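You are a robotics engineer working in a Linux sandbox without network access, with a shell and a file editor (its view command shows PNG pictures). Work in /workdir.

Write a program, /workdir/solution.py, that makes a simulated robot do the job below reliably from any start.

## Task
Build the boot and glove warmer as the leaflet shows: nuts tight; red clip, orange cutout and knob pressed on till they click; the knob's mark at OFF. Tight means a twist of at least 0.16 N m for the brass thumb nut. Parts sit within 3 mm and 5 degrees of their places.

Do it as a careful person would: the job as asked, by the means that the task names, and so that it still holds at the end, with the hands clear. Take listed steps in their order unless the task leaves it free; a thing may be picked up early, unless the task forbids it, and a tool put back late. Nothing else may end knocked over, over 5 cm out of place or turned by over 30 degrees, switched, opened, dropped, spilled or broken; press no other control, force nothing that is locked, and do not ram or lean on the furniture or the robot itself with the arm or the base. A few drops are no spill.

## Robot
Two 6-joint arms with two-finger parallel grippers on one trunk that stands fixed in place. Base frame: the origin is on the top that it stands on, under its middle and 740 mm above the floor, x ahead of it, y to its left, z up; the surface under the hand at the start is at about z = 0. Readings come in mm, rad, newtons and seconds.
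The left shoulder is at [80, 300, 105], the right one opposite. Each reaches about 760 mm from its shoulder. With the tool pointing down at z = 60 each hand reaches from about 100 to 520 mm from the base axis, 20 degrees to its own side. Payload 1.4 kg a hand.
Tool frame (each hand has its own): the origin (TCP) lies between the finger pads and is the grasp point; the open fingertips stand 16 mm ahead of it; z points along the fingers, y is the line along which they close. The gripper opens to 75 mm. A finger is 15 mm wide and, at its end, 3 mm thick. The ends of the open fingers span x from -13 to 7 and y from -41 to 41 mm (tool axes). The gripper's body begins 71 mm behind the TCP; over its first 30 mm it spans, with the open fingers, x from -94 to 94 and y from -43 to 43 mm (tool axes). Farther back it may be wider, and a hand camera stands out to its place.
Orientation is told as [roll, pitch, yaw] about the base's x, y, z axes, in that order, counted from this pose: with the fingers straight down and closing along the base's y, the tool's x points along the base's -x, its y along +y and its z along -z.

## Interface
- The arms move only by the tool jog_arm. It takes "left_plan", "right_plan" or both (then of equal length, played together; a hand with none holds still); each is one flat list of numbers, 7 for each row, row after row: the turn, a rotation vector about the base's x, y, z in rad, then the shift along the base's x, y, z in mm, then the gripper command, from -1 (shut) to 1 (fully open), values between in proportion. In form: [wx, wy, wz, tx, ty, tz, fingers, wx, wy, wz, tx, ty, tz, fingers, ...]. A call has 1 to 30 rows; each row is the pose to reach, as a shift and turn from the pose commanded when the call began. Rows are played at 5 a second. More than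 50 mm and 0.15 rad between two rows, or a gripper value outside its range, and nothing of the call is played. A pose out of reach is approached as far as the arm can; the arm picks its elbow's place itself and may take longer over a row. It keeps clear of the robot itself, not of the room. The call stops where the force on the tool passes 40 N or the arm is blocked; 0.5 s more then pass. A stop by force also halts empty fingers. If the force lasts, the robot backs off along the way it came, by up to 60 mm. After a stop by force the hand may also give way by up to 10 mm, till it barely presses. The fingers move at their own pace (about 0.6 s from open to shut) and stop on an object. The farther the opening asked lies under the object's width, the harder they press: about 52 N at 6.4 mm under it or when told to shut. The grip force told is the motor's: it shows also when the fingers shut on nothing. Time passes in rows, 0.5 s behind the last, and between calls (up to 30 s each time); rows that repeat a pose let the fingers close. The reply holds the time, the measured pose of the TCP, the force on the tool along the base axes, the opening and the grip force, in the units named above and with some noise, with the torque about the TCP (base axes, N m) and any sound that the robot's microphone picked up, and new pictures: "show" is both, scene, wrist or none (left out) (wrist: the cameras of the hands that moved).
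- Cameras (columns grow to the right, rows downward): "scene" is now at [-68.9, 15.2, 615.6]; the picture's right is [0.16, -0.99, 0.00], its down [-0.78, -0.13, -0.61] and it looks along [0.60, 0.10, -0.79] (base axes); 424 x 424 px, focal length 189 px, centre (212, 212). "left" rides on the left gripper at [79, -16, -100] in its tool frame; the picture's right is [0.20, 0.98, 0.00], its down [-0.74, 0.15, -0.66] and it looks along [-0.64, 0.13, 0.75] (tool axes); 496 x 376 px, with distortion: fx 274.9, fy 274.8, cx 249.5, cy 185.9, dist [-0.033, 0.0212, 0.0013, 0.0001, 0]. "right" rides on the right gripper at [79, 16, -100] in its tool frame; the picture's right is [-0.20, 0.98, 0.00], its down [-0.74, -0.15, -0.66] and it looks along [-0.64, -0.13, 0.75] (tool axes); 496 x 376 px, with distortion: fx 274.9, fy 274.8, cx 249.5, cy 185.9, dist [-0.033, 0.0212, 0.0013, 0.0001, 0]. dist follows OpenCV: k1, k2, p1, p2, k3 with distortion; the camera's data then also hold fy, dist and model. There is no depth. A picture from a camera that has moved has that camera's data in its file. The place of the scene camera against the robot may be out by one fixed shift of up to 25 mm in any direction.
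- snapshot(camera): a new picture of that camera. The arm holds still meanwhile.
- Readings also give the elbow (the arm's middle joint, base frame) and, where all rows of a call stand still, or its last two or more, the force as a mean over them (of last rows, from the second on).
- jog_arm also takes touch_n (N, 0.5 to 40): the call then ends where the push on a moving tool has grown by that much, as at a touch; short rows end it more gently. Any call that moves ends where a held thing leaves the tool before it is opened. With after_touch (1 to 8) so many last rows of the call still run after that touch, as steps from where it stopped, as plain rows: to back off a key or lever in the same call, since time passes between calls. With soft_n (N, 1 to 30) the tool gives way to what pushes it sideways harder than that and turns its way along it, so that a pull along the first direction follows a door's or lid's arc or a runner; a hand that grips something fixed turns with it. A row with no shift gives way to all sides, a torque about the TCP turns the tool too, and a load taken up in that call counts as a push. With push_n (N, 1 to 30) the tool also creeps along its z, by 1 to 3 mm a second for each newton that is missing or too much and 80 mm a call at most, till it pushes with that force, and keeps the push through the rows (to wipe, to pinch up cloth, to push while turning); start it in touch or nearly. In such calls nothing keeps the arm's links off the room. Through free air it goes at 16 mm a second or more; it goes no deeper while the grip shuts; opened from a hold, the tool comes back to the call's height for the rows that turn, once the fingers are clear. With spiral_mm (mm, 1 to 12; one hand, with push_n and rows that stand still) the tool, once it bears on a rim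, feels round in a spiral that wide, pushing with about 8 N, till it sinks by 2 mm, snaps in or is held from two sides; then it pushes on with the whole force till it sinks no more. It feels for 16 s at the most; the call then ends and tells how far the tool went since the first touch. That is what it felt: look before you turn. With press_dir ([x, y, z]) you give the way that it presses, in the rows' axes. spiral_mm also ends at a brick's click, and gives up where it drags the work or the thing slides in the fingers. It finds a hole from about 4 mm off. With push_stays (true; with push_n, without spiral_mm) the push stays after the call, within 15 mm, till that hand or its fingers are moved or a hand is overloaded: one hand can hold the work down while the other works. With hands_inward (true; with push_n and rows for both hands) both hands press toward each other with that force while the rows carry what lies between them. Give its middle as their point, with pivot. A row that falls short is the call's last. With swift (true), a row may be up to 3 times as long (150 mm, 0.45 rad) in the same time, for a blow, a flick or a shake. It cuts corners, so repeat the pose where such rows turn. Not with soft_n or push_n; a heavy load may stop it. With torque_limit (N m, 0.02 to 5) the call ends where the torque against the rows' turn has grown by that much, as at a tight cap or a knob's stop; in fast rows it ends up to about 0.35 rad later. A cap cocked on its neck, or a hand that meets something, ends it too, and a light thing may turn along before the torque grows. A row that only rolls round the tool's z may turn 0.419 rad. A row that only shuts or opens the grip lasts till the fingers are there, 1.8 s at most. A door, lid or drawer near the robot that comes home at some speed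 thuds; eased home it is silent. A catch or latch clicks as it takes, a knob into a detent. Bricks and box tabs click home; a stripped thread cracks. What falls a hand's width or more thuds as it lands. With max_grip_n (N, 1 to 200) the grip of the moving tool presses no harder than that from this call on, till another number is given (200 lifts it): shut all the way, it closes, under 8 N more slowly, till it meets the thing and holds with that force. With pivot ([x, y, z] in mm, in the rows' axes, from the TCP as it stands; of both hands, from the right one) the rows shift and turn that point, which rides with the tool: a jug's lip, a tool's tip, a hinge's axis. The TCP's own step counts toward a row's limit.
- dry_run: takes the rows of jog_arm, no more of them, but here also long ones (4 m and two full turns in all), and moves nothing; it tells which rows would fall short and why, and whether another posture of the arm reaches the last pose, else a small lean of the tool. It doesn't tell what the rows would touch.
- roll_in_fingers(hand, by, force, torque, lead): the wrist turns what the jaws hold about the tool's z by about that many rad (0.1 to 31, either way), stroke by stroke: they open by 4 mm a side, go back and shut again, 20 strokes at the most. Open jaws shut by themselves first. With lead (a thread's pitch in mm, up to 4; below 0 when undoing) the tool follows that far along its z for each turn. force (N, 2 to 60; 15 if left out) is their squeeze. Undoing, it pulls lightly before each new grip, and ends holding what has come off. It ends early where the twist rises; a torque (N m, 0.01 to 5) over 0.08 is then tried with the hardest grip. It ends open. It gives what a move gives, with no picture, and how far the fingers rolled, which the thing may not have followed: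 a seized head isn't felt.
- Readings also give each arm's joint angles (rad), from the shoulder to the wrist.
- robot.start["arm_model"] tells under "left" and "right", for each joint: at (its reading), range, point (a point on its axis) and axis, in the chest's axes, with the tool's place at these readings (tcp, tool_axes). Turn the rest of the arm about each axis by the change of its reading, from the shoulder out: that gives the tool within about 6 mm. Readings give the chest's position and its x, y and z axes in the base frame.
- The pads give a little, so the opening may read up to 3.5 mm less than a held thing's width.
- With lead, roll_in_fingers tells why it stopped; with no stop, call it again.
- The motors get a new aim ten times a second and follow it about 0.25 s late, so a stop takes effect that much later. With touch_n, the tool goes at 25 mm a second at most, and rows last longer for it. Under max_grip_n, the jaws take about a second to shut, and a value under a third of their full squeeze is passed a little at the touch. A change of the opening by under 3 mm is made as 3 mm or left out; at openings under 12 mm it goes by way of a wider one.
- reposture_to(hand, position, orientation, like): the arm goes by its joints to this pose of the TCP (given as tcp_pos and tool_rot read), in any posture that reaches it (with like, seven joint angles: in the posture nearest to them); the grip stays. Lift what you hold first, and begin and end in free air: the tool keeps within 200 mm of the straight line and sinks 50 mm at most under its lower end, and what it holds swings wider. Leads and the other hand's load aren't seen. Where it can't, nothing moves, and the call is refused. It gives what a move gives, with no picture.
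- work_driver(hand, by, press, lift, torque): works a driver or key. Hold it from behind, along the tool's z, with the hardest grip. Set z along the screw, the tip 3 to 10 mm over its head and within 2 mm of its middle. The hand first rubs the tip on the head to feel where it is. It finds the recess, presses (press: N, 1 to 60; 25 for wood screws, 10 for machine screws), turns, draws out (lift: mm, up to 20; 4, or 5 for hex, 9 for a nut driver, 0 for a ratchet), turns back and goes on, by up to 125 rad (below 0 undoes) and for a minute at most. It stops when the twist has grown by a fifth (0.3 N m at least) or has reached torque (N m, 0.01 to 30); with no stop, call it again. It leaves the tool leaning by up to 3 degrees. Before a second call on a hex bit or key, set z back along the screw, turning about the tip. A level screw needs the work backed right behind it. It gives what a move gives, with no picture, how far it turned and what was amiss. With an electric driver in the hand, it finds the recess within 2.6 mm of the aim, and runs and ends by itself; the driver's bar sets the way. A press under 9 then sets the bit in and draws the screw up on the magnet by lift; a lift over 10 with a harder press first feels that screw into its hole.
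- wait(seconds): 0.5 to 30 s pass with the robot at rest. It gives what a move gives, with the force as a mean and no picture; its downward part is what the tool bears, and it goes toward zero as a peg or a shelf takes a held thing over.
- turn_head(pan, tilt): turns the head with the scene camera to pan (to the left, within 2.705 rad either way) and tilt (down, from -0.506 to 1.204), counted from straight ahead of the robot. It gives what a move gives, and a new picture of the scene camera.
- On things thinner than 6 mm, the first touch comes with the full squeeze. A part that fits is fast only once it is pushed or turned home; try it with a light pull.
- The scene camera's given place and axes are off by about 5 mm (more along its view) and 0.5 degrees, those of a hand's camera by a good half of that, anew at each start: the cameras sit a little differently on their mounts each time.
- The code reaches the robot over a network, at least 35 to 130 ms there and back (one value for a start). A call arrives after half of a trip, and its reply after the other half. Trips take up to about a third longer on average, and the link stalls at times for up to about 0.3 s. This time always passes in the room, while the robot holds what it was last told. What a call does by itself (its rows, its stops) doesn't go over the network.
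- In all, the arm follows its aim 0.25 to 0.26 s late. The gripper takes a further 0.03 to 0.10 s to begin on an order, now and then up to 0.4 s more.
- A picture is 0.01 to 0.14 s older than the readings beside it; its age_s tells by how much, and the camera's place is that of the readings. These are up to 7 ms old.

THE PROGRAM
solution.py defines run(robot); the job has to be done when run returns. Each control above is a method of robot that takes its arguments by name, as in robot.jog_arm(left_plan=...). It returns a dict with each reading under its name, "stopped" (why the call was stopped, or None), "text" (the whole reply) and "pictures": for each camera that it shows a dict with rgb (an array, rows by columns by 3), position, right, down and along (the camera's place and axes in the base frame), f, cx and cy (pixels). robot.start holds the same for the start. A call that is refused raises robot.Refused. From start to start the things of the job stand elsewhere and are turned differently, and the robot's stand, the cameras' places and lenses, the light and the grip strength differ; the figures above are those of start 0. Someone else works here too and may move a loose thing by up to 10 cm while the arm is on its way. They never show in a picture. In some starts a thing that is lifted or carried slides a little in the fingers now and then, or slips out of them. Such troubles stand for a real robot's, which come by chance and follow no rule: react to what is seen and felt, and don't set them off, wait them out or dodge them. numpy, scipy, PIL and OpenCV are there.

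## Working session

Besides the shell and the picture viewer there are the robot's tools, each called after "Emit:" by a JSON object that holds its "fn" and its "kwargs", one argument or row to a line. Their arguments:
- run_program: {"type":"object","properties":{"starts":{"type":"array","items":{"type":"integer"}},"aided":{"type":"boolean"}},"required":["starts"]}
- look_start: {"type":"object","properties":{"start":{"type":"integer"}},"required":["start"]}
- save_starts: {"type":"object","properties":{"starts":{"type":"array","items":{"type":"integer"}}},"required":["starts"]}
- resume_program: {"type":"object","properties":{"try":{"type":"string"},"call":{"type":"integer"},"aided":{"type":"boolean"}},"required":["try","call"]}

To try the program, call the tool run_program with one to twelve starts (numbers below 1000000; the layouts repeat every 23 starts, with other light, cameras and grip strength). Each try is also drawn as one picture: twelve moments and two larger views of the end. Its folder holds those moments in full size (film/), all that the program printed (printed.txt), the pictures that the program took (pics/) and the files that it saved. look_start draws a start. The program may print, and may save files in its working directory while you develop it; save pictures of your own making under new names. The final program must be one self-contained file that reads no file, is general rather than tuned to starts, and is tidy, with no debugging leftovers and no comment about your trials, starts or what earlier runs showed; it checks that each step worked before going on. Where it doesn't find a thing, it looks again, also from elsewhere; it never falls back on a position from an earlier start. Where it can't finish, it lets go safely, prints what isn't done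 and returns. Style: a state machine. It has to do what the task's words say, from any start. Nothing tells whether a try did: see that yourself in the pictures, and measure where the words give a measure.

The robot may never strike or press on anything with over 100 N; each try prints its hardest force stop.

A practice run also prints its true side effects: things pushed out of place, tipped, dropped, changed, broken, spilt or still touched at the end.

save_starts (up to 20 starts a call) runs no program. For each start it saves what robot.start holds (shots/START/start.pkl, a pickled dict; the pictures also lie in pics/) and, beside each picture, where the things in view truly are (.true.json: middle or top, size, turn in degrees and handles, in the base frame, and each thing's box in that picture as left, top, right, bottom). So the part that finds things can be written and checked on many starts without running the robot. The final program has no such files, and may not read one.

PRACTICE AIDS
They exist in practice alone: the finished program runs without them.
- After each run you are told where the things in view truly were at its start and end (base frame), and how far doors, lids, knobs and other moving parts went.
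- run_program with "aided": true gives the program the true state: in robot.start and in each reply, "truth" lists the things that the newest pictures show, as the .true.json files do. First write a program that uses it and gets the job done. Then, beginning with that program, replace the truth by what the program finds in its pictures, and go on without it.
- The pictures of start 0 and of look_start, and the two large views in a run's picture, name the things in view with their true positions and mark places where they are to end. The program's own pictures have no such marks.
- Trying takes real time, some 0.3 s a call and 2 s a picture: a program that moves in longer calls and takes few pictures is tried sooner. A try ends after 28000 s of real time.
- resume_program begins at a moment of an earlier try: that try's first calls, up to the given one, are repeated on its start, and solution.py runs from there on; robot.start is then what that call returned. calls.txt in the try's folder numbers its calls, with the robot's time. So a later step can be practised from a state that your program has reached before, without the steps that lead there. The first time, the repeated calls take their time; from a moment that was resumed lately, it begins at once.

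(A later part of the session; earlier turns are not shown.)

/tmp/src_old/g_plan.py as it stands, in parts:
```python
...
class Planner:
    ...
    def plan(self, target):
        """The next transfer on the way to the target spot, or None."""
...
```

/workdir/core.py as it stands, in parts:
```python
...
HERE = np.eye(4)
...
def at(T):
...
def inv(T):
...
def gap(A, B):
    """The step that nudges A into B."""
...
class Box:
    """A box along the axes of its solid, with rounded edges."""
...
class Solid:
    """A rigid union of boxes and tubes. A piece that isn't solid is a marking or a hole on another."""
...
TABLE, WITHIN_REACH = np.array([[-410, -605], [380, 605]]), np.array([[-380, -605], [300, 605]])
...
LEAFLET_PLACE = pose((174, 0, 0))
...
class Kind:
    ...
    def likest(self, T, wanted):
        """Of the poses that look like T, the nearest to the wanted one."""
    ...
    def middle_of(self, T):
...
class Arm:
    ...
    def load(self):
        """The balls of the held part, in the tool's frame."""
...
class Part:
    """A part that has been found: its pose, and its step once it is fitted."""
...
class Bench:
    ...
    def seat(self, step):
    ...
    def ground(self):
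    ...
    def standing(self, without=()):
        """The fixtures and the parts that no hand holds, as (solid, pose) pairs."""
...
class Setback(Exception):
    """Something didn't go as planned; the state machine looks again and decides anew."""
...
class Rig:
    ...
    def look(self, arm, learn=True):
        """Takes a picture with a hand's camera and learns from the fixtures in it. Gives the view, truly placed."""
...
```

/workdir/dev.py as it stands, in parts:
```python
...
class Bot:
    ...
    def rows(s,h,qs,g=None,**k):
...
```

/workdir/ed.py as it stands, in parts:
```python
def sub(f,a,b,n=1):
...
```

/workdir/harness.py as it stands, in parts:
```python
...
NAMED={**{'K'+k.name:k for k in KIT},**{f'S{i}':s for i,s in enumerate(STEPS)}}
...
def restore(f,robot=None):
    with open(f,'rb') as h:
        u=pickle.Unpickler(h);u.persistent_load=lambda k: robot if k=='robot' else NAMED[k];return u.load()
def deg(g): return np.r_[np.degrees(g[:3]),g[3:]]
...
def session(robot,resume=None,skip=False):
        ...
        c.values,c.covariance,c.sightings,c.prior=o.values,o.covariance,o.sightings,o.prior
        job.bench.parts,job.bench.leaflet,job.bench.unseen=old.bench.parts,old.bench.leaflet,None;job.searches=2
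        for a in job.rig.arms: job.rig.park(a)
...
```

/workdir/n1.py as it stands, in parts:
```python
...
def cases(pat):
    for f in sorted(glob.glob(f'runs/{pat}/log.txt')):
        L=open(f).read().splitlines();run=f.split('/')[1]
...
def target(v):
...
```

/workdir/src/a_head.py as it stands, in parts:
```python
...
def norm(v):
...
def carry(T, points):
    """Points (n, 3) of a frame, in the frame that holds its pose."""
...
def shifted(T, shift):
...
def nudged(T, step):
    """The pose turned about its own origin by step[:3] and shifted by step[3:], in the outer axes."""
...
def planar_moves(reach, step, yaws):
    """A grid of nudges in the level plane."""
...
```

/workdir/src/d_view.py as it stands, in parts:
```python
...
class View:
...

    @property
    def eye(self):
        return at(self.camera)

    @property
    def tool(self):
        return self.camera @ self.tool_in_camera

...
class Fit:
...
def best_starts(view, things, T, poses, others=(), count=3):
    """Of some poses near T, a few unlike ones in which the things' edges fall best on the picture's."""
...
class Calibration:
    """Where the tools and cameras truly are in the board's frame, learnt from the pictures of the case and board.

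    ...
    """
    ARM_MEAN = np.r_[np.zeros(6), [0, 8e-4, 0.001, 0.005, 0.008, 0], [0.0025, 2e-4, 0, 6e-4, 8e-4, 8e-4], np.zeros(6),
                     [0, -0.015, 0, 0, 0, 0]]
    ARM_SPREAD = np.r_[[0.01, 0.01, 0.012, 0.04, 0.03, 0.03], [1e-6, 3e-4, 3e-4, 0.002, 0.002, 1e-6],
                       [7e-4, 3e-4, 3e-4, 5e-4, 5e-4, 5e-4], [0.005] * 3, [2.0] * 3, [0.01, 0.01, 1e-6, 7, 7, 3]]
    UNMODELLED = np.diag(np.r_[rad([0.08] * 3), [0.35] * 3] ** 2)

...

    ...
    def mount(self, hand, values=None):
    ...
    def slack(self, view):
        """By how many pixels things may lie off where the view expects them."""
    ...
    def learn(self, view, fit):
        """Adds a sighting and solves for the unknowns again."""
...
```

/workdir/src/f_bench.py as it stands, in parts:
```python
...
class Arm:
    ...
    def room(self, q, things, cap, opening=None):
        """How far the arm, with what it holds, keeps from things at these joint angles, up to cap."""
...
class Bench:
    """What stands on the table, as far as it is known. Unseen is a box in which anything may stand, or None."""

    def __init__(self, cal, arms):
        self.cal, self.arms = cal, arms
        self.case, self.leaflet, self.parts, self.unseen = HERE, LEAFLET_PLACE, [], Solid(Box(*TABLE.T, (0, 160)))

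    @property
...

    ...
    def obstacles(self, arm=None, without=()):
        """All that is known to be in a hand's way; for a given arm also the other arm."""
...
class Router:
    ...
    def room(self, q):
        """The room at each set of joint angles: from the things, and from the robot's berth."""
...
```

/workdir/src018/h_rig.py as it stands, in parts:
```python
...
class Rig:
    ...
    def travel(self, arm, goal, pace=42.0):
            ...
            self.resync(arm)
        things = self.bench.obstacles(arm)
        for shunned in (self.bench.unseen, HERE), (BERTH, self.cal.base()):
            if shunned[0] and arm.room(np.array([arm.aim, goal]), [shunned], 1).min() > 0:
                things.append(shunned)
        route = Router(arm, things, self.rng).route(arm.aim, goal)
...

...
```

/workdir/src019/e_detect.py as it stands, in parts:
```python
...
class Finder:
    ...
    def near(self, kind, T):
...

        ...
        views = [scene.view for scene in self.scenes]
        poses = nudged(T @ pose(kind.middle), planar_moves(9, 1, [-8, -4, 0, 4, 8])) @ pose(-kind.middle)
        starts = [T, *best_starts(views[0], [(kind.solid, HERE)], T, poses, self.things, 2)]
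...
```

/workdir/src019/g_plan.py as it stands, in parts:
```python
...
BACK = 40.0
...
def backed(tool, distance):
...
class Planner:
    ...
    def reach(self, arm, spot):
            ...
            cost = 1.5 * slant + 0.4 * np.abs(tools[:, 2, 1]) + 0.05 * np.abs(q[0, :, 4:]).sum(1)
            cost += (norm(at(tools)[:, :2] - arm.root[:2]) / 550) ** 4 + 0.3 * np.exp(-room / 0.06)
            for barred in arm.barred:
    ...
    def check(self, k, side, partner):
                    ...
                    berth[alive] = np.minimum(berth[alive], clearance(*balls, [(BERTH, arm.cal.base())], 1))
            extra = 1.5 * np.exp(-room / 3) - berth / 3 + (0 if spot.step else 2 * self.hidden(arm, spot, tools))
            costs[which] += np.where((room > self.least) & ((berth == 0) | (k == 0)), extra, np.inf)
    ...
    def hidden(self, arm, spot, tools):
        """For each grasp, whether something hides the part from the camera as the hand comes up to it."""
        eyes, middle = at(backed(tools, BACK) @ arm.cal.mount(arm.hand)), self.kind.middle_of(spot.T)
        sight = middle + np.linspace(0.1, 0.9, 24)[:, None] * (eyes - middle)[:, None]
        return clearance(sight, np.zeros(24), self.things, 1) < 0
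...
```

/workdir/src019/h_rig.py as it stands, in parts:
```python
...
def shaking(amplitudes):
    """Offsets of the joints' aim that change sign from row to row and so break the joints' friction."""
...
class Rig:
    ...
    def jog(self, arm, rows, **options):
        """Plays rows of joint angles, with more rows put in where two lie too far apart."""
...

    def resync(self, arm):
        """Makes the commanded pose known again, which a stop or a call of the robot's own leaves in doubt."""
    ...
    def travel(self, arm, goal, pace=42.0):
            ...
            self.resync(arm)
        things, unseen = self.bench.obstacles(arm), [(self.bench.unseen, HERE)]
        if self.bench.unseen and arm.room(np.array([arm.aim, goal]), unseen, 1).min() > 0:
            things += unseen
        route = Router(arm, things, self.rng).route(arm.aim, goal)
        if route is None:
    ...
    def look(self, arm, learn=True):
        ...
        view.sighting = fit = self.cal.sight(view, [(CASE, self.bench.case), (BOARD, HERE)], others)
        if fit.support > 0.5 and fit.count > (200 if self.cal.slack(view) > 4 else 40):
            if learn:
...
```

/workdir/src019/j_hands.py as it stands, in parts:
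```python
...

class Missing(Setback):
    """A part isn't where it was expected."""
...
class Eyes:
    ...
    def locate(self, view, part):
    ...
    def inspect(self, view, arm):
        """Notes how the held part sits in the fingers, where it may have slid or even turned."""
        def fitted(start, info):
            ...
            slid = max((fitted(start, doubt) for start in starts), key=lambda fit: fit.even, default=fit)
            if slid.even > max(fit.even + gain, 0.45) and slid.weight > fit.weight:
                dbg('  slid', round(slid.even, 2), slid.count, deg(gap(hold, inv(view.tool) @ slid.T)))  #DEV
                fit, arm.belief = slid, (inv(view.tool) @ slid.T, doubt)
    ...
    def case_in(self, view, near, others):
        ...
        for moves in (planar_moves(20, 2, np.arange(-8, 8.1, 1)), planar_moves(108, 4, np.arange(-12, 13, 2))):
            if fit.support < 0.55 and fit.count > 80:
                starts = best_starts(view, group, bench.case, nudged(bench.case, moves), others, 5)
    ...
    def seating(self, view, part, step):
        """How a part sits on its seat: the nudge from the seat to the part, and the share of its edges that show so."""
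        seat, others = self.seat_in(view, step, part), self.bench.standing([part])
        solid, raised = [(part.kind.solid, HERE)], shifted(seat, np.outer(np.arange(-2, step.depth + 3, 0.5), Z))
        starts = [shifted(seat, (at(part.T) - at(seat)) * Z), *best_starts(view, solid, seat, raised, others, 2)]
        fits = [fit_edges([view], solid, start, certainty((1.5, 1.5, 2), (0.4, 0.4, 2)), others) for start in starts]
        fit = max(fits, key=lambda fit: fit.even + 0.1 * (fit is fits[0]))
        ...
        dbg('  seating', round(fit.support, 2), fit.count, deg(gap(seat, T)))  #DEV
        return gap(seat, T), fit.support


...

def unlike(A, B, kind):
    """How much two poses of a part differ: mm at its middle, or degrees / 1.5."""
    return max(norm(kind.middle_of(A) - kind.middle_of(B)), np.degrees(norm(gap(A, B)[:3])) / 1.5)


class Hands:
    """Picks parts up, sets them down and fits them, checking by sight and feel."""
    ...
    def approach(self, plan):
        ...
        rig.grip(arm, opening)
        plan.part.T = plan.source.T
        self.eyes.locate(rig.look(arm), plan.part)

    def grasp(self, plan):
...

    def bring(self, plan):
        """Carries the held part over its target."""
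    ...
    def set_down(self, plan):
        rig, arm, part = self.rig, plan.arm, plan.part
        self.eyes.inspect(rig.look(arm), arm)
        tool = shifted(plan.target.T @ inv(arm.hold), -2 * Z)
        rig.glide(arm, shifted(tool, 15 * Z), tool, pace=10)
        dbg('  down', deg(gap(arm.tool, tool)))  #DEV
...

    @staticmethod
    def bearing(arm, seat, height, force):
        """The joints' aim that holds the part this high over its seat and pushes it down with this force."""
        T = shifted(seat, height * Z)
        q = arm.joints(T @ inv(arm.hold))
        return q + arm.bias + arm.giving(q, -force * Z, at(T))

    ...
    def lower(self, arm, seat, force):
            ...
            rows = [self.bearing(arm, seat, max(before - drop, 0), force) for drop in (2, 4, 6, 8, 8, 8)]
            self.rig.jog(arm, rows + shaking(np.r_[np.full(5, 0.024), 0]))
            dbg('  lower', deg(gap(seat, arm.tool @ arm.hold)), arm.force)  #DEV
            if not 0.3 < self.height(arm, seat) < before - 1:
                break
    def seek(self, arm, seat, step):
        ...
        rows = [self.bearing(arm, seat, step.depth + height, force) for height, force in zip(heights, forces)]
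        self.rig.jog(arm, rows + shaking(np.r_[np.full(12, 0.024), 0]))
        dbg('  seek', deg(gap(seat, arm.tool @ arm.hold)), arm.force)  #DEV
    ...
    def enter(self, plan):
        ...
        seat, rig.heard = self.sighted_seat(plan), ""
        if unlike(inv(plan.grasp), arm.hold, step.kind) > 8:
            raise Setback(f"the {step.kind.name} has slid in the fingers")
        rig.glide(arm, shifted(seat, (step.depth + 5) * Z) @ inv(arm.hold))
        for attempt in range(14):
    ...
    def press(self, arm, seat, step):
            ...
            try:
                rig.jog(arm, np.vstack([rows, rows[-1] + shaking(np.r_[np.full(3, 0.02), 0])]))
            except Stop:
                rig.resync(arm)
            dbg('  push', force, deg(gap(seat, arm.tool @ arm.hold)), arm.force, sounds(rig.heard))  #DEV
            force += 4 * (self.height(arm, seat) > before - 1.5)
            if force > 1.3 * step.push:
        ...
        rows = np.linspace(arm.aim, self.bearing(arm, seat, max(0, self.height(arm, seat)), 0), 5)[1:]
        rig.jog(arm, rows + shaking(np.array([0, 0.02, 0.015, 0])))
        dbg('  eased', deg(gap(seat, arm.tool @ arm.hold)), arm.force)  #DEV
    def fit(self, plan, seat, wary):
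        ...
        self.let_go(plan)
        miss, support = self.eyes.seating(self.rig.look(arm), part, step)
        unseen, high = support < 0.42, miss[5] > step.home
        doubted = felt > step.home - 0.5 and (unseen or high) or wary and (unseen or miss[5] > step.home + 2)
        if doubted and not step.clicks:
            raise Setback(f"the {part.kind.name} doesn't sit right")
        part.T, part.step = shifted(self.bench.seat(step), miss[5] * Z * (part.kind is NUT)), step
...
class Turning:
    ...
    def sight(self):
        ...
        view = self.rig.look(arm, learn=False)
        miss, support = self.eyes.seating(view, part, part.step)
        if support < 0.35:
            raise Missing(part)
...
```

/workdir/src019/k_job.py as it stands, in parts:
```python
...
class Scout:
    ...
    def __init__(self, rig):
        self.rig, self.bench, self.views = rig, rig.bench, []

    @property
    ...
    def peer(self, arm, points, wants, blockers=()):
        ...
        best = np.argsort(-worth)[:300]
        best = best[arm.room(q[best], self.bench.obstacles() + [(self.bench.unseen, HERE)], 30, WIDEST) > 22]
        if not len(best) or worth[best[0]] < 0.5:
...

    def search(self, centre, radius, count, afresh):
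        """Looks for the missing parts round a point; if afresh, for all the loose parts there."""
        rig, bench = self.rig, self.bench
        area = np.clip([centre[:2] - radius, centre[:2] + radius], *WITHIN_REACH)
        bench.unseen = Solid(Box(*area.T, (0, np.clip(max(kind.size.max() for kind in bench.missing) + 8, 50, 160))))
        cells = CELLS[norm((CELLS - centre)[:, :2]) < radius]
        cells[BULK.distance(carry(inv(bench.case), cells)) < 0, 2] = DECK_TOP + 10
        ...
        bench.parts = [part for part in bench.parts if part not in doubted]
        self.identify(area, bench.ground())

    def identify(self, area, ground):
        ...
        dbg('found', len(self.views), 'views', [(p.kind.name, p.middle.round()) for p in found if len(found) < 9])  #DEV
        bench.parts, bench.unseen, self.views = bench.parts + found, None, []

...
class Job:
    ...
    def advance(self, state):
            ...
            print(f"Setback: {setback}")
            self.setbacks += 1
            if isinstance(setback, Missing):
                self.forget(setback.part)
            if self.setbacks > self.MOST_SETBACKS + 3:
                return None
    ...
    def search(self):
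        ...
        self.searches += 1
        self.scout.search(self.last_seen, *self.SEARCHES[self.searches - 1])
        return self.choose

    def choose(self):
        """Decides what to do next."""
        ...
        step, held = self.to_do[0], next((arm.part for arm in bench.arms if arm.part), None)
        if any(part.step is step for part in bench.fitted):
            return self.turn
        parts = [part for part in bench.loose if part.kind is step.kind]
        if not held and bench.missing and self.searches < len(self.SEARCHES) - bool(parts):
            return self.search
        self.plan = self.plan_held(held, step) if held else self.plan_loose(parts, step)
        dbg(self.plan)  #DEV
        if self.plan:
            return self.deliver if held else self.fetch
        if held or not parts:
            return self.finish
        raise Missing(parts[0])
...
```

```bash
cd /workdir && python3 - <<'E'
from ed import sub
# priors
sub('d_view.py','''    ARM_MEAN = np.r_[np.zeros(6), [0, 8e-4, 0.001, 0.005, 0.008, 0], [0.0025, 2e-4, 0, 6e-4, 8e-4, 8e-4], np.zeros(6),
                     [0, -0.015, 0, 0, 0, 0]]
    ARM_SPREAD = np.r_[[0.01, 0.01, 0.012, 0.04, 0.03, 0.03], [1e-6, 3e-4, 3e-4, 0.002, 0.002, 1e-6],
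                       [7e-4, 3e-4, 3e-4, 5e-4, 5e-4, 5e-4], [0.005] * 3, [2.0] * 3, [0.01, 0.01, 1e-6, 7, 7, 3]]''',
'''    ARM_MEAN = np.r_[np.zeros(6), [0, 8e-4, 0.001, 0.005, 0.008, 0], [0.0025, 3e-4, 0, 5e-4, 9e-4, 7e-4], np.zeros(6),
                     [0, -0.016, 0, 0, 0, -1.5]]
    ARM_SPREAD = np.r_[[0.01, 0.01, 0.012, 0.04, 0.035, 0.04], [1e-6, 3e-4, 3e-4, 0.002, 0.002, 1e-6],
                       [7e-4, 3e-4, 3e-4, 5e-4, 5e-4, 5e-4], [0.005] * 3, [2, 2, 3], [0.01, 0.01, 1e-6, 4, 3, 3]]''')
# unseen as a list, jostled
sub('f_bench.py','''    """What stands on the table, as far as it is known. Unseen is a box in which anything may stand, or None."""
''','''    """What stands on the table, as far as it is known.

    Unseen lists the boxes in which anything may stand; jostled tells that the case may have been pushed unnoticed.
    """
''')
sub('f_bench.py','''        self.case, self.leaflet, self.parts, self.unseen = HERE, LEAFLET_PLACE, [], Solid(Box(*TABLE.T, (0, 160)))
''','''        self.case, self.leaflet, self.parts = HERE, LEAFLET_PLACE, []
        self.unseen, self.jostled = [(Solid(Box(*TABLE.T, (0, 160))), HERE)], False
''')
sub('h_rig.py','''        things, unseen = self.bench.obstacles(arm), [(self.bench.unseen, HERE)]
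        if self.bench.unseen and arm.room(np.array([arm.aim, goal]), unseen, 1).min() > 0:
            things += unseen
''','''        things = self.bench.obstacles(arm)
        if arm.room(np.array([arm.aim, goal]), self.bench.unseen, 1).min() > 0:
            things += self.bench.unseen
''')
sub('h_rig.py','''        if fit.support > 0.5 and fit.count > (200 if self.cal.slack(view) > 4 else 40):''',
'''        if fit.support > 0.5 and fit.count > (200 if self.cal.slack(view) > 4 else 40) and not self.bench.jostled:''')
sub('h_rig.py','''    def resync(self, arm):''','''    def shove(self, arm, rows):
        """Plays rows that bear on something, where a stop by force is no mishap."""
        try:
            self.jog(arm, rows)
        except Stop:
            self.resync(arm)

    def resync(self, arm):''')
sub('j_hands.py','''            self.rig.jog(arm, rows + shaking(np.r_[np.full(5, 0.024), 0]))''','''            self.rig.shove(arm, rows + shaking(np.r_[np.full(5, 0.024), 0]))''')
sub('j_hands.py','''            if not 0.3 < self.height(arm, seat) < before - 1:''','''            if not 1.5 < self.height(arm, seat) < before - 1:''')
sub('j_hands.py','''        self.rig.jog(arm, rows + shaking(np.r_[np.full(12, 0.024), 0]))''','''        self.rig.shove(arm, rows + shaking(np.r_[np.full(12, 0.024), 0]))''')
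sub('j_hands.py','''            try:
                rig.jog(arm, np.vstack([rows, rows[-1] + shaking(np.r_[np.full(3, 0.02), 0])]))
            except Stop:
                rig.resync(arm)
''','''            rig.shove(arm, np.vstack([rows, rows[-1] + shaking(np.r_[np.full(3, 0.02), 0])]))
''')
sub('j_hands.py','''        rig.jog(arm, rows + shaking(np.array([0, 0.02, 0.015, 0])))''','''        rig.shove(arm, rows + shaking(np.array([0, 0.02, 0.015, 0])))''')
sub('j_hands.py','''            if fit.support < 0.55 and fit.count > 80:''','''            if (fit.support < 0.55 or bench.jostled) and fit.count > 80:''')
sub('k_job.py','''self.bench.obstacles() + [(self.bench.unseen, HERE)], 30''','''self.bench.obstacles() + self.bench.unseen, 30''')
sub('k_job.py','''        bench.unseen = Solid(Box(*area.T, (0, np.clip(max(kind.size.max() for kind in bench.missing) + 8, 50, 160))))
''','''        height = np.clip(max(kind.size.max() for kind in bench.missing) + 8, 50, 160)
        bench.unseen = [(Solid(Box(*area.T, (0, height))), HERE)]
''')
sub('k_job.py','''bench.parts + found, None, []''','''bench.parts + found, [], []''')
sub('/workdir/harness.py','old.bench.leaflet,None;','old.bench.leaflet,[];')
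E
grep -n "slid " runs/01[89]_start*/log.txt -B1 | grep -v "^--" | sed 's/runs\///;s/\/log.txt//;s/  */ /g' | paste - - | sed 's/\t[0-9_a-z]*:[0-9]*: [0-9]*//' | cut -c1-170
```

```text
018_start10-379- 988 hold 0.46 104 [-0.1 -0.3 -0.2 -0.9 -0.6 0.8] slid 0.68 109 [ 0.5 1.2 0.4 -4.3 -0.9 5. ]
018_start11-81- 313 hold 0.26 265 [ 0.7 0.3 -0.1 1.4 -0.2 -1.5] slid 0.63 273 [-0.4 0.1 0.1 4.7 0.1 0.6]
018_start12-78- 311 hold 0.31 269 [ 0.6 -1.2 -0.1 -1.7 -0.1 1.4] slid 0.7 267 [-0. -0.2 -0. -1.6 -0.1 -3.7]
018_start12-166- 450 hold 0.78 78 [ 0.9 -0.9 -0.2 -1.3 -0.5 0. ] slid 0.95 80 [ 0.8 -4.5 -0.4 -5.3 -0.6 1.9]
018_start12-448- 1201 hold 0.73 83 [-0.7 -1. 0.1 -1.1 0.7 -0.9] slid 0.83 82 [-0.6 0.5 0.1 -1.1 0.8 0.3]
018_start19-184- 584 hold 0.71 94 [ 0.3 -1.5 -0.3 -1. 0.6 0.3] slid 0.89 42 [ 0.1 -28.4 -0.1 -21.3 -0.1 0. ]
018_start19-204- 617 hold 0.71 75 [ 0.5 -0.4 -0.3 -1.3 0.2 -0.2] slid 0.84 75 [ 0.4 0.6 -0.4 -0.9 0.1 -0.8]
018_start19-370- 871 hold 0.58 48 [ 0.7 -3.1 0. -1.1 -0.1 0.1] slid 0.8 48 [ 0.3 -0.1 -0. -0.8 -0.2 0.1]
018_start21-434- 1027 hold 0.62 62 [ 0. -1.9 0. -0.5 -0.2 -0.3] slid 0.84 67 [ 0.6 6. -0.1 1.6 -0.3 -0.9]
018_start21-495- 1265 hold 0.71 66 [-0.3 -1.9 0. -1.3 0.2 -1.2] slid 0.84 66 [-0.8 -0.1 0.1 -1.3 0.2 -0.3]
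018_start21-663- 1507 hold 0.59 39 [ 0.1 -1. -0. -1.5 -0.7 -0.1] slid 0.88 39 [ 0. 0. 0. -0.4 -0.3 -2.4]
018_start8-159- 422 hold 0.73 75 [-1. 0.3 0. -1.6 0.9 -0.2] slid 0.93 44 [-0.1 17.4 0.1 8.9 -0.3 6.9]
018_start8-333- 771 hold 0.64 47 [-0.3 -5.8 -0. -2.1 0.3 -0.2] slid 0.77 47 [-0.2 -0. 0. -1.6 0.2 -0.1]
018_start8-514- 1300 hold 0.62 79 [ 0.4 0.3 -0.1 0.9 -0.1 0.5] slid 0.76 80 [-0. 0.2 -0. 0.1 0.3 3.5]
018_start8-717- 1572 hold 0.22 60 [-0.1 -1.8 0.1 -0.4 0.2 1.9] slid 0.82 55 [-0. 0.2 -0. -2.8 0.3 -0.6]
018_start9-52- 248 hold 0.51 22 [ 0. 0.4 0. 1.6 -0.1 0.6] slid 0.71 21 [-0.1 0.2 0. -0.4 -0.4 -0.7]
018_start9-108- 339 hold 0.78 81 [ 1.2 0.9 0.6 1. -0.9 -0.2] slid 0.91 80 [ 1. 1.4 0.1 -0.2 -1. 0.6]
018_start9-468- 1179 hold 0.51 129 [-0.3 -0.1 0.1 -0.5 0.8 -0.9] slid 0.68 128 [-0.3 0.2 0.1 -0.6 0.7 -2.1]
019_start25-10- 187 hold 0.27 56 [ 0.2 1.8 0.2 1.7 -0.7 1.3] slid 0.79 50 [ 0. -0.2 -0. -1.6 -0. -4.2]
019_start25-934- 1855 hold 0.49 337 [ 0.6 0.2 -0. -0.5 -0.4 -0.4] slid 0.62 337 [-0.1 1.5 -0.1 -0.2 -0. -0.5]
019_start26-851- 1857 hold 0.33 44 [ 0.3 -1.3 -0.2 -1.4 0.2 -0.1] slid 0.84 44 [ 0.2 -0. -0.1 -1.1 -0.1 -2.6]
019_start27-25- 213 hold 0.54 90 [-0.1 0.9 0.2 1.9 0.1 0. ] slid 0.84 93 [-0.2 0.5 0.2 2.8 0. 1.4]
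019_start27-75- 285 hold 0.37 261 [ 0.5 -2.6 -0.1 0.1 -0. 0. ] slid 0.67 262 [ 0.1 -0.5 -0. 0.7 -0.2 5.8]
019_start27-159- 400 hold 0.57 69 [ 0.3 1.1 -0.3 1.2 0.2 -0.1] slid 0.85 72 [ 0.8 0.3 0.1 2.4 -0.3 4.1]
019_start27-215- 474 hold 0.35 319 [ 1.1 1. -0. 0.7 -0.3 1.7] slid 0.55 325 [-0.1 -0.5 -0.1 1.5 -0.3 6.3]
019_start28-43- 236 hold 0.37 262 [ 0.3 -3.7 -0.1 -1.4 -0.3 0.8] slid 0.64 263 [-0.1 -0.6 0. 1. -0.1 4.6]
019_start28-73- 275 hold 0.55 83 [-1.6 0.9 -1.2 -0. 1.1 0.5] slid 0.92 90 [-0.1 0.4 -0.1 2.1 -0.1 3.8]
019_start34-224- 598 hold 0.67 56 [-0.7 1.1 -0.6 0.7 0.2 -0.7] slid 0.78 54 [-0.1 0.1 0.1 -0.9 0.2 -0.8]
019_start34-228- 603 hold 0.7 17 [-0.2 -0. 0.3 -0.1 0.3 -0.1] slid 0.9 28 [-0. 1. 0. 8.3 0. 5.8]
019_start37-157- 430 hold 0.72 68 [1.1 0.7 0.4 1.5 0.2 0.5] slid 0.83 68 [0.4 0.1 0.7 1.8 0.1 3.9]
019_start37-200- 491 hold 0.68 18 [ 0. -0.8 -0. -0.1 0. 0.6] slid 0.86 29 [ 0.2 1.1 -0.3 8.9 -0.3 6.4]
019_start38-152- 407 hold 0.59 29 [ 0.1 -0.4 -0. -1.8 0. -0.4] slid 0.75 29 [ 0. 0.3 0. -2.2 -0.2 0.2]
019_start38-599- 1419 hold 0.35 63 [ 0.4 -0.3 -0.1 -1.5 -0.4 -0.6] slid 0.72 62 [ 0.3 -0.7 -0.1 -3. -0.2 -1.4]
019_start38-698- 1546 hold 0.63 116 [-0.6 -2.1 0.3 -4. 1.2 2. ] slid 0.83 109 [-0.3 0.7 0.1 -4.9 0.9 -4.4]
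019_start40-17- 193 hold 0.62 85 [ 1.3 1. -0.4 0.4 -0.8 -0.8] slid 0.76 82 [ 1.3 -0.5 -0.4 -0.4 -0.7 -0.7]
019_start40-97- 313 hold 0.66 28 [ 0.3 0.7 -0. -0.3 0.1 0.2] slid 0.85 29 [ -0.1 -13. -0. -1.3 0.2 0. ]
019_start40-1001- 2155 hold 0.36 79 [ 0.6 1.6 0.4 2.9 -0.9 1.4] slid 0.77 87 [ 0.5 0.1 0.5 2. -0.6 2.1]
019_start40-1073- 2256 hold 0.74 92 [-0.3 -1.2 0.2 -2.5 1.2 0.6] slid 0.86 92 [-0.4 -1.6 0.3 -3.4 1.3 -0.1]
019_start41-197- 521 hold 0.37 28 [-0.3 -0.1 0. -0.4 0.8 -0.2] slid 0.74 28 [-0.1 0.3 -0. -3.4 0.4 0.8]
019_start41-229- 566 hold 0.75 75 [ 0.1 0.7 -0.1 -0.2 0.4 0.4] slid 0.9 75 [ 0.2 1.6 -0. -1. -0.4 2. ]
019_start41-276- 642 hold 0.84 17 [-0.4 0.1 0.5 0.1 0.5 0. ] slid 0.99 14 [ 0.1 0. -0.1 10.1 -0.2 7.4]
019_start43-457- 1127 hold 0.54 88 [ 0.4 -1.9 -0.2 -3.5 -0.5 0.2] slid 0.71 88 [ 0.3 -1.6 -0.2 -3.5 -0.5 -0.8]
019_start43-522- 1214 hold 0.64 113 [ 0.3 -0. 0.3 -1.9 -1.6 0.3] slid 0.76 110 [ 0.3 -0.4 0.3 -4. -1. 2.2]
019_start45-47- 249 hold 0.63 83 [ 0.3 2.5 -0.1 0.6 -0.4 -1.7] slid 0.83 79 [-0.1 -0.6 0. -2.1 0.1 -0.2]
```

```bash
cd /workdir && python3 - <<'E'
from ed import sub
sub('j_hands.py','''        """Notes how the held part sits in the fingers, where it may have slid or even turned."""''',
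'''        """Notes how the held part sits in the fingers. The farther it seems to have slid, the more edges must agree."""''')
sub('j_hands.py','''            if slid.even > max(fit.even + gain, 0.45) and slid.weight > fit.weight:
''','''            won = (slid.even - fit.even) * min(slid.count, fit.count)
            if slid.even > max(fit.even + gain, 0.45) and won > 2 + 0.7 * min(unlike(fit.T, slid.T, kind), 12):
''')
sub('d_view.py','''
    @property
    def weight(self):
        """How many more samples lie on edges than chance would have it."""
        return self.count * (self.even - 0.35)
''','')
sub('j_hands.py','''def unlike(A, B, kind):
    """How much two poses of a part differ: mm at its middle, or degrees / 1.5."""
    return max(norm(kind.middle_of(A) - kind.middle_of(B)), np.degrees(norm(gap(A, B)[:3])) / 1.5)


''','')
sub('j_hands.py','''class Missing(Setback):''','''def unlike(A, B, kind):
    """How much two poses of a part differ: mm at its middle, or degrees / 1.5."""
    return max(norm(kind.middle_of(A) - kind.middle_of(B)), np.degrees(norm(gap(A, B)[:3])) / 1.5)


class Missing(Setback):''')
# hold check
sub('j_hands.py','''        if unlike(inv(plan.grasp), arm.hold, step.kind) > 8:
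            raise Setback(f"the {step.kind.name} has slid in the fingers")
''','''        self.check_hold(plan, 8)
''')
sub('j_hands.py','''        self.eyes.inspect(rig.look(arm), arm)
        tool = shifted(plan.target.T''','''        self.eyes.inspect(rig.look(arm), arm)
        self.check_hold(plan, 5)
        tool = shifted(plan.target.T''')
sub('j_hands.py','''    def bring(self, plan):''','''    @staticmethod
    def check_hold(plan, most):
        if unlike(inv(plan.grasp), plan.arm.hold, plan.part.kind) > most:
            raise Setback(f"the {plan.part.kind.name} has slid in the fingers")

    def bring(self, plan):''')
# seating
sub('j_hands.py','''        """How a part sits on its seat: the nudge from the seat to the part, and the share of its edges that show so."""''',
'''        """How a part sits on its seat: the nudge from the seat to the part, and how surely the view shows that."""''')
sub('j_hands.py','''        starts = [shifted(seat, (at(part.T) - at(seat)) * Z), *best_starts(view, solid, seat, raised, others, 2)]
''','''        starts = [shifted(seat, np.clip(at(part.T) - at(seat), 0, step.depth) * Z),
                  *best_starts(view, solid, seat, raised, others, 2)]
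''')
sub('j_hands.py','''        return gap(seat, T), fit.support
''','''        return gap(seat, T), fit.support * fit.count / (fit.count + 10)

    def finds_seated(self, views, part, step, least):
        """Tells whether a view shows a part in a step's seat at least this surely, and notes how it sits if so."""
        miss, sure = max((self.seating(view, part, step) for view in views), key=lambda s: s[1], default=(None, 0))
        if sure >= least:
            part.T = part.kind.likest(nudged(self.bench.seat(step), miss), part.T)
        return sure >= least
''')
sub('j_hands.py','''        plan.part.T = plan.source.T
        self.eyes.locate(rig.look(arm), plan.part)
''','''        plan.part.T, view = plan.source.T, rig.look(arm)
        if not (plan.half_done and self.eyes.finds_seated([view], plan.part, plan.target.step, 0.45)):
            self.eyes.locate(view, plan.part)
''')
sub('j_hands.py','''        miss, support = self.eyes.seating(self.rig.look(arm), part, step)
        unseen, high = support < 0.42, miss[5] > step.home
        doubted = felt > step.home - 0.5 and (unseen or high) or wary and (unseen or miss[5] > step.home + 2)
        if doubted and not step.clicks:
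            raise''','''        miss, sure = self.eyes.seating(self.rig.look(arm), part, step)
        unseen, high = sure < 0.37, miss[5] > step.home
        doubted = felt > step.home - 0.5 and (unseen or high) or wary and (unseen or miss[5] > step.home + 2)
        if doubted and not step.clicks:
            part.T = part.kind.likest(shifted(self.bench.seat(step), max(0, felt if unseen else miss[5]) * Z), part.T)
            raise''')
sub('j_hands.py','''        miss, support = self.eyes.seating(view, part, part.step)
        if support < 0.35:''','''        miss, sure = self.eyes.seating(view, part, part.step)
        if sure < 0.31:''')
# scout
sub('k_job.py','''        self.rig, self.bench, self.views = rig, rig.bench, []
''','''        self.rig, self.bench, self.eyes, self.views = rig, rig.bench, Eyes(rig), []
''')
sub('k_job.py','''    def search(self, centre, radius, count, afresh):
        """Looks for the missing parts round a point; if afresh, for all the loose parts there."""''',
'''    def review(self):
        """Looks at the case with an empty hand, and notes if it has slid."""
        bench, marks = self.bench, carry(self.bench.case, CASE_MARKS)
        arm = min(bench.arms, key=lambda arm: (arm.part is not None, norm(at(arm.tool) - at(bench.case))))
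        try:
            if self.peer(arm, marks, np.ones(len(marks))):
                self.eyes.case_in(self.views.pop(), at(bench.case), bench.standing())
        finally:
            bench.jostled = False

    def search(self, step, centre, radius, count, afresh):
        """Looks for the missing parts round a point and in a step's seat; if afresh, for all the loose parts there."""''')
sub('k_job.py','''        self.identify(area, bench.ground())
''','''        if step.kind in bench.missing and not any(part.step is step for part in bench.fitted):
            seated = Part(step.kind, bench.seat(step))
            if self.eyes.finds_seated(self.views, seated, step, 0.55):
                bench.parts.append(seated)
        self.identify(area, bench.ground())
''')
sub('k_job.py','''self.scout.search(self.last_seen, *''','''self.scout.search(self.to_do[0], self.last_seen, *''')
sub('k_job.py','''    def choose(self):''','''    def review(self):
        self.scout.review()
        return self.choose

    def choose(self):''')
sub('k_job.py','''        if any(part.step is step for part in bench.fitted):
            return self.turn
        parts = [part for part in bench.loose if part.kind is step.kind]
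        if not held and bench.missing and self.searches < len(self.SEARCHES) - bool(parts):
            return self.search
''','''        parts = [part for part in bench.loose if part.kind is step.kind]
        begun = any(part.step is step for part in bench.fitted)
        if not held and not begun and bench.missing and self.searches < len(self.SEARCHES) - bool(parts):
            return self.search
        if bench.jostled:
            return self.review
        if begun:
            return self.turn
''')
sub('k_job.py','''            self.setbacks += 1
''','''            self.setbacks += 1
            if state in (self.reseat, self.turn) or state == self.deliver and self.plan.target.step:
                self.bench.jostled = True
''')
sub('k_job.py',''' and not any(part.step is step for part in bench.fitted):
            seated''',''':
            seated''')
# planner
sub('g_plan.py','''(0 if spot.step else 2 * self.hidden(arm, spot, tools))''','''(6 if spot.step else 2) * self.hidden(arm, spot, tools)''')
sub('g_plan.py','''        """For each grasp, whether something hides the part from the camera as the hand comes up to it."""
        eyes, middle = at(backed(tools, BACK) @ arm.cal.mount(arm.hand)), self.kind.middle_of(spot.T)
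''','''        """For each grasp, whether something hides the part from the camera, as it is sought or over its seat."""
        raised, back = (spot.step.depth * Z, 0) if spot.step else (0, BACK)
        eyes, middle = at(backed(tools, back) @ arm.cal.mount(arm.hand)) + raised, self.kind.middle_of(spot.T) + raised
''')
sub('g_plan.py','''0.3 * np.exp(-room / 0.06)''','''1.5 * np.exp(-room / 0.04)''')
sub('e_detect.py','planar_moves(9, 1, [-8, -4, 0, 4, 8])','planar_moves(12, 1, [-8, -4, 0, 4, 8])')
sub('/workdir/harness.py','''u.persistent_load=lambda k: robot if k=='robot' else NAMED[k];return u.load()''','''u.persistent_load=lambda k: robot if k=='robot' else NAMED[k];o=u.load()
    if isinstance(o,tuple) and hasattr(o[0],'bench') and not hasattr(o[0].bench,'jostled') and hasattr(core,'shifting'): convert(o[0])
    return o
def convert(job):
    b=job.bench;b.jostled=False;b.unseen=[];c=job.rig.cal;n=Calibration(c.mounts,HERE)
    c.prior[:60]=n.prior[:60];c.spread=n.spread;job.scout.eyes=job.hands.eyes
    for k in(27,57): c.values[k:k+3]=0
    class W: pass
    for _ in range(4):
        h,q,dr,cam,info=c.sightings.pop();w=W();w.hand,w.q,w.drift=h,q,dr
        c.learn(w,Fit(cam,4*np.linalg.inv(np.linalg.inv(info)-c.UNMODELLED+1e-9*np.eye(6))))''')
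E
python3 build.py; cat p1.py; ls ck
```

```text
import os;os.environ['OPENBLAS_NUM_THREADS']='1'
from data import *
from fake import Fake
import time,sys
K={k.name:k for k in KIT}
def bench_of(s):
    V,cal,t,o=load(s)
    rig=Rig(Fake(0));rig.cal=cal;rig.bench=b=Bench(cal,rig.arms);b.unseen=None;b.leaflet=find_leaflet(V)
    for a in rig.arms:a.cal=cal
    b.parts=[Part(K[k],T) for k,T in pickle.load(open(f'/tmp/found{s}.pkl','rb'))]
    return b
def tilt(T): return np.degrees(np.arccos(-T[2,2]))
def go(s,verbose):
    b=bench_of(s);t0=time.time();n=0;out=[]
    for step in STEPS:
        line=[]
        for _ in range(5):
            t=time.time()
            plans=[(Planner(b,p).to_seat(step),p) for p in (b.parts if not line else [part]) if p.kind is step.kind and not p.step]
            plans=[x for x in plans if x[0]]
            if not plans: line.append('NONE');part=[p for p in b.parts if p.kind is step.kind and not p.step][0];break
            plan,part=min(plans,key=lambda x:x[0].cost);n+=1
            line.append(f'{plan.arm.hand[0]} c{plan.cost:.1f} w{plan.width:.0f} t{tilt(plan.source.T@plan.grasp):.0f}>{tilt(plan.target.T@plan.grasp):.0f}'+(f' @{at(plan.target.T)[:2].round()}{"" if abs(plan.target.T[2,2])>.9 else "L"}' if not plan.target.step else '')+(f' {time.time()-t:.1f}s' if verbose else ''))
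            part.T=plan.target.T
            if plan.target.step: break
        part.T=step.seat;part.step=step
        if verbose: print(step.kind.name,' | '.join(line),flush=True)
        elif 'NONE' in line or len(line)>2 or float(line[0].split()[1][1:])>11: out.append(step.kind.name+': '+' | '.join(line))
    print(s,n,'transfers',f'{time.time()-t0:.0f}s',*['\n    '+o for o in out],flush=True)
if __name__=='__main__':
    for s in sys.argv[1:]: go(int(s),len(sys.argv)<=3)
0.pkl
1.pkl
10.pkl
11.pkl
12.pkl
13.pkl
14.pkl
16.pkl
17.pkl
18.pkl
19.pkl
2.pkl
21.pkl
24.pkl
25.pkl
26.pkl
27.pkl
28.pkl
3.pkl
34.pkl
37.pkl
38.pkl
4.pkl
40.pkl
41.pkl
43.pkl
45.pkl
5.pkl
6.pkl
7.pkl
8.pkl
9.pkl
```

```bash
cd /workdir && ls && wc -l src/*.py && cat wrap.py && cat harness.py && cat build.py
```

```text
__pycache__
all3.sh
build.py
c1.py
c2.py
c3.py
c4.py
c5.py
c6.py
cams5.pkl
ck
cols.pkl
core.py
d1.py
d2.py
d3.py
d4.py
d5.py
d6.py
data.py
dev.py
dg.py
e1.py
e2.py
e3.py
e4.py
e5.py
ed.py
errfit.py
f1.py
fake.py
fitgeo.py
geo.py
harness.py
i1.py
i2.py
i3.py
i4.py
i5.py
k1.py
k2.py
k3.py
k4.py
k5.py
k6.py
k7.py
k8.py
kin.py
kin0.py
mk.py
mont.py
n1.py
n2.py
n3.py
n4.py
old.py
ortho.py
p1.py
p2.py
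p3.py
p4.py
pics
runs
s1.py
s2.py
s3.py
sb.py
sfm.py
shots
solution.py
src
src015
src018
src019
st.py
start0
t1.py
t2.py
t3.py
t4.py
t5.py
t6.py
t7.py
tab.py
u1.py
v
v6.pkl
vw.py
wrap.py
   187 src/a_head.py
    47 src/a_hue.py
   233 src/b_solid.py
   240 src/c_models.py
   329 src/d_view.py
   333 src/e_detect.py
   224 src/f_bench.py
   205 src/g_plan.py
   204 src/h_rig.py
   428 src/j_hands.py
   301 src/k_job.py
  2731 total
import sys,os
os.environ['OPENBLAS_NUM_THREADS']='1'
sys.path.insert(0,'/workdir')
from harness import *
def run(robot):
    job,state=session(robot,skip=True)
    drive(job,state)
"""Development only: records the calls and the views of a try, and checkpoints."""
import pickle,time,os,re,sys,glob,traceback,numpy as np,cv2
import core
from core import *
np.set_printoptions(precision=1,suppress=True,linewidth=190)
cv2.setNumThreads(1)
class Tap:
    def __init__(s,robot): s._r=robot;s.fresh=None;s.start=robot.start;s.Refused=robot.Refused;s.n=0;s.truth={};s.note(robot.start);s.clock=0;s.last=None
    def note(s,r):
        for t in r.get('truth') or []:
            old=s.truth.setdefault(t['name'],[])
            old[:]=[o for o in old if np.linalg.norm(np.subtract(o['centre'],t['centre']))>12]+[t]
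        if r.get('truth'): s.fresh=r['truth']
    def __getattr__(s,n):
        def f(**k):
            r=getattr(s._r,n)(**k);s.note(r);s.n+=1;s.clock=r.get('clock',s.clock);s.last=r;return r
        return f
def slim(v): return dict(rgb=v.rgb,f=v.focal[0],fy=v.focal[1],cx=v.centre[0],cy=v.centre[1],dist=v.lens,camera=v.camera,hand=v.hand,q=v.q,drift=v.drift,tool=v.tool,opening=v.opening,support=v.sighting.support,count=v.sighting.count)
NAMED={**{'K'+k.name:k for k in KIT},**{f'S{i}':s for i,s in enumerate(STEPS)}}
IDS={id(v):k for k,v in NAMED.items()}
class Pk(pickle.Pickler):
    def persistent_id(s,o): return 'robot' if isinstance(o,Tap) else IDS.get(id(o))
def save(o,f):
    with open(f,'wb') as h: Pk(h).dump(o)
def restore(f,robot=None):
    with open(f,'rb') as h:
        u=pickle.Unpickler(h);u.persistent_load=lambda k: robot if k=='robot' else NAMED[k];o=u.load()
    if isinstance(o,tuple) and hasattr(o[0],'bench') and not hasattr(o[0].bench,'jostled') and hasattr(core,'shifting'): convert(o[0])
    return o
def convert(job):
    b=job.bench;b.jostled=False;b.unseen=[];c=job.rig.cal;n=Calibration(c.mounts,HERE)
    c.prior[:60]=n.prior[:60];c.spread=n.spread;job.scout.eyes=job.hands.eyes
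    for k in(27,57): c.values[k:k+3]=0
    class W: pass
    for _ in range(4):
        h,q,dr,cam,info=c.sightings.pop();w=W();w.hand,w.q,w.drift=h,q,dr
        c.learn(w,Fit(cam,4*np.linalg.inv(np.linalg.inv(info)-c.UNMODELLED+1e-9*np.eye(6))))
def deg(g): return np.r_[np.degrees(g[:3]),g[3:]]
def sounds(t): return re.findall(r'[^\n]*(?:sound|hear|click|thud)[^\n]*',t)
def tilt(T): return np.degrees(np.arccos(np.clip(-T[2,2],-1,1)))
Plan.__repr__=lambda p:f'{p.part.kind.name} {p.arm.hand} c{p.cost:.1f} w{p.width:.0f} t{tilt(p.source.T@p.grasp):.0f}>{tilt(p.target.T@p.grasp):.0f} {at(p.source.T).round()}>{at(p.target.T).round()} hold{at(inv(p.grasp)).round()}'
def remarks(r): return [l for l in r['text'].splitlines() if not re.match('left_|right_|clock|chest|head |truth',l)]
core.deg,core.sounds,core.remarks=deg,sounds,remarks
TAP=[None]
def dbg(*a): print(f'{TAP[0].clock:5.0f}',*a)
def keep(view,rig):
    t=TAP[0];d=slim(view);d['parts']=[(p.kind.name,p.T) for p in rig.bench.parts];arm=[a for a in rig.arms if a.hand==view.hand][0]
    d['held']=arm.part and (rig.bench.parts.index(arm.part),arm.hold);d['truth']=getattr(t,'fresh',None);d['leaflet']=rig.bench.leaflet
    d['case']=rig.bench.case
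    d['rgb']=cv2.imencode('.png',d['rgb'])[1];os.makedirs('views',exist_ok=True);pickle.dump(d,open(f'views/{t.n}.pkl','wb'))
    if rig.bench.parts: dbg(f'  [view {t.n}]')
def trace(arm,rows,options):
    with open('trace.pkl','ab') as h: pickle.dump((TAP[0].n,sys._getframe(2).f_code.co_name,arm.hand,arm.aim,rows,arm.q,arm.bias,arm.part and arm.part.kind.name,arm.force),h)
def start_no(): return int(re.search(r'start(\d+)',os.getcwd()).group(1))
def session(robot,resume=None,skip=False):
    """Gives (job,state). resume: checkpoint file; skip: take the survey's result from an earlier try."""
    sys.stdout=open('log.txt','w',buffering=1)
    robot=TAP[0]=Tap(robot);core.dbg,core.keep,core.trace=dbg,keep,trace
    if resume:
        job,name,robot.n=restore(resume,robot);return job,getattr(job,name)
    job=Job(robot)
    f=f'/workdir/ck/{start_no()}.pkl'
    if skip and os.path.exists(f):
        old=restore(f,robot)[0];job.begin();c=job.rig.cal;o=old.rig.cal
        c.values,c.covariance,c.sightings,c.prior=o.values,o.covariance,o.sightings,o.prior
        job.bench.parts,job.bench.leaflet,job.bench.unseen=old.bench.parts,old.bench.leaflet,[];job.searches=2
        for a in job.rig.arms: job.rig.park(a)
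        return job,job.choose
    return job,job.begin
def drive(job,state,until=lambda job:False):
    robot=TAP[0];t=time.time()
    try:
        while state:
            name=state.__name__
            if name in('choose','deliver','turn'):
                save((job,name,robot.n),f'ck{robot.n}.pkl');dbg('==',name,'call',robot.n)
                if name=='choose' and until(job): break
            if hasattr(job,'advance'): state=job.advance(state)
            else: state=state()
            if name=='survey' and state.__name__=='choose': os.makedirs('/workdir/ck',exist_ok=True);save((job,'choose',robot.n),f'/workdir/ck/{start_no()}.pkl')
    except Exception: traceback.print_exc(file=sys.stdout)
    dbg('end; cpu',round(time.process_time()),'real',round(time.time()-t))
def fitted(job): return len(STEPS)-len(job.to_do)
import glob,sys
src=''.join(open(f).read() for f in sorted(glob.glob('/workdir/src/*.py')))
open('/workdir/core.py','w').write(src+'\n\ndef dbg(*a): pass\ndef keep(*a): pass\ndef trace(*a): pass\n')
if len(sys.argv)>1 and sys.argv[1]=='final':
    open('/workdir/solution.py','w').write(''.join(l for l in src.splitlines(True) if not l.rstrip().endswith('#DEV')))
```

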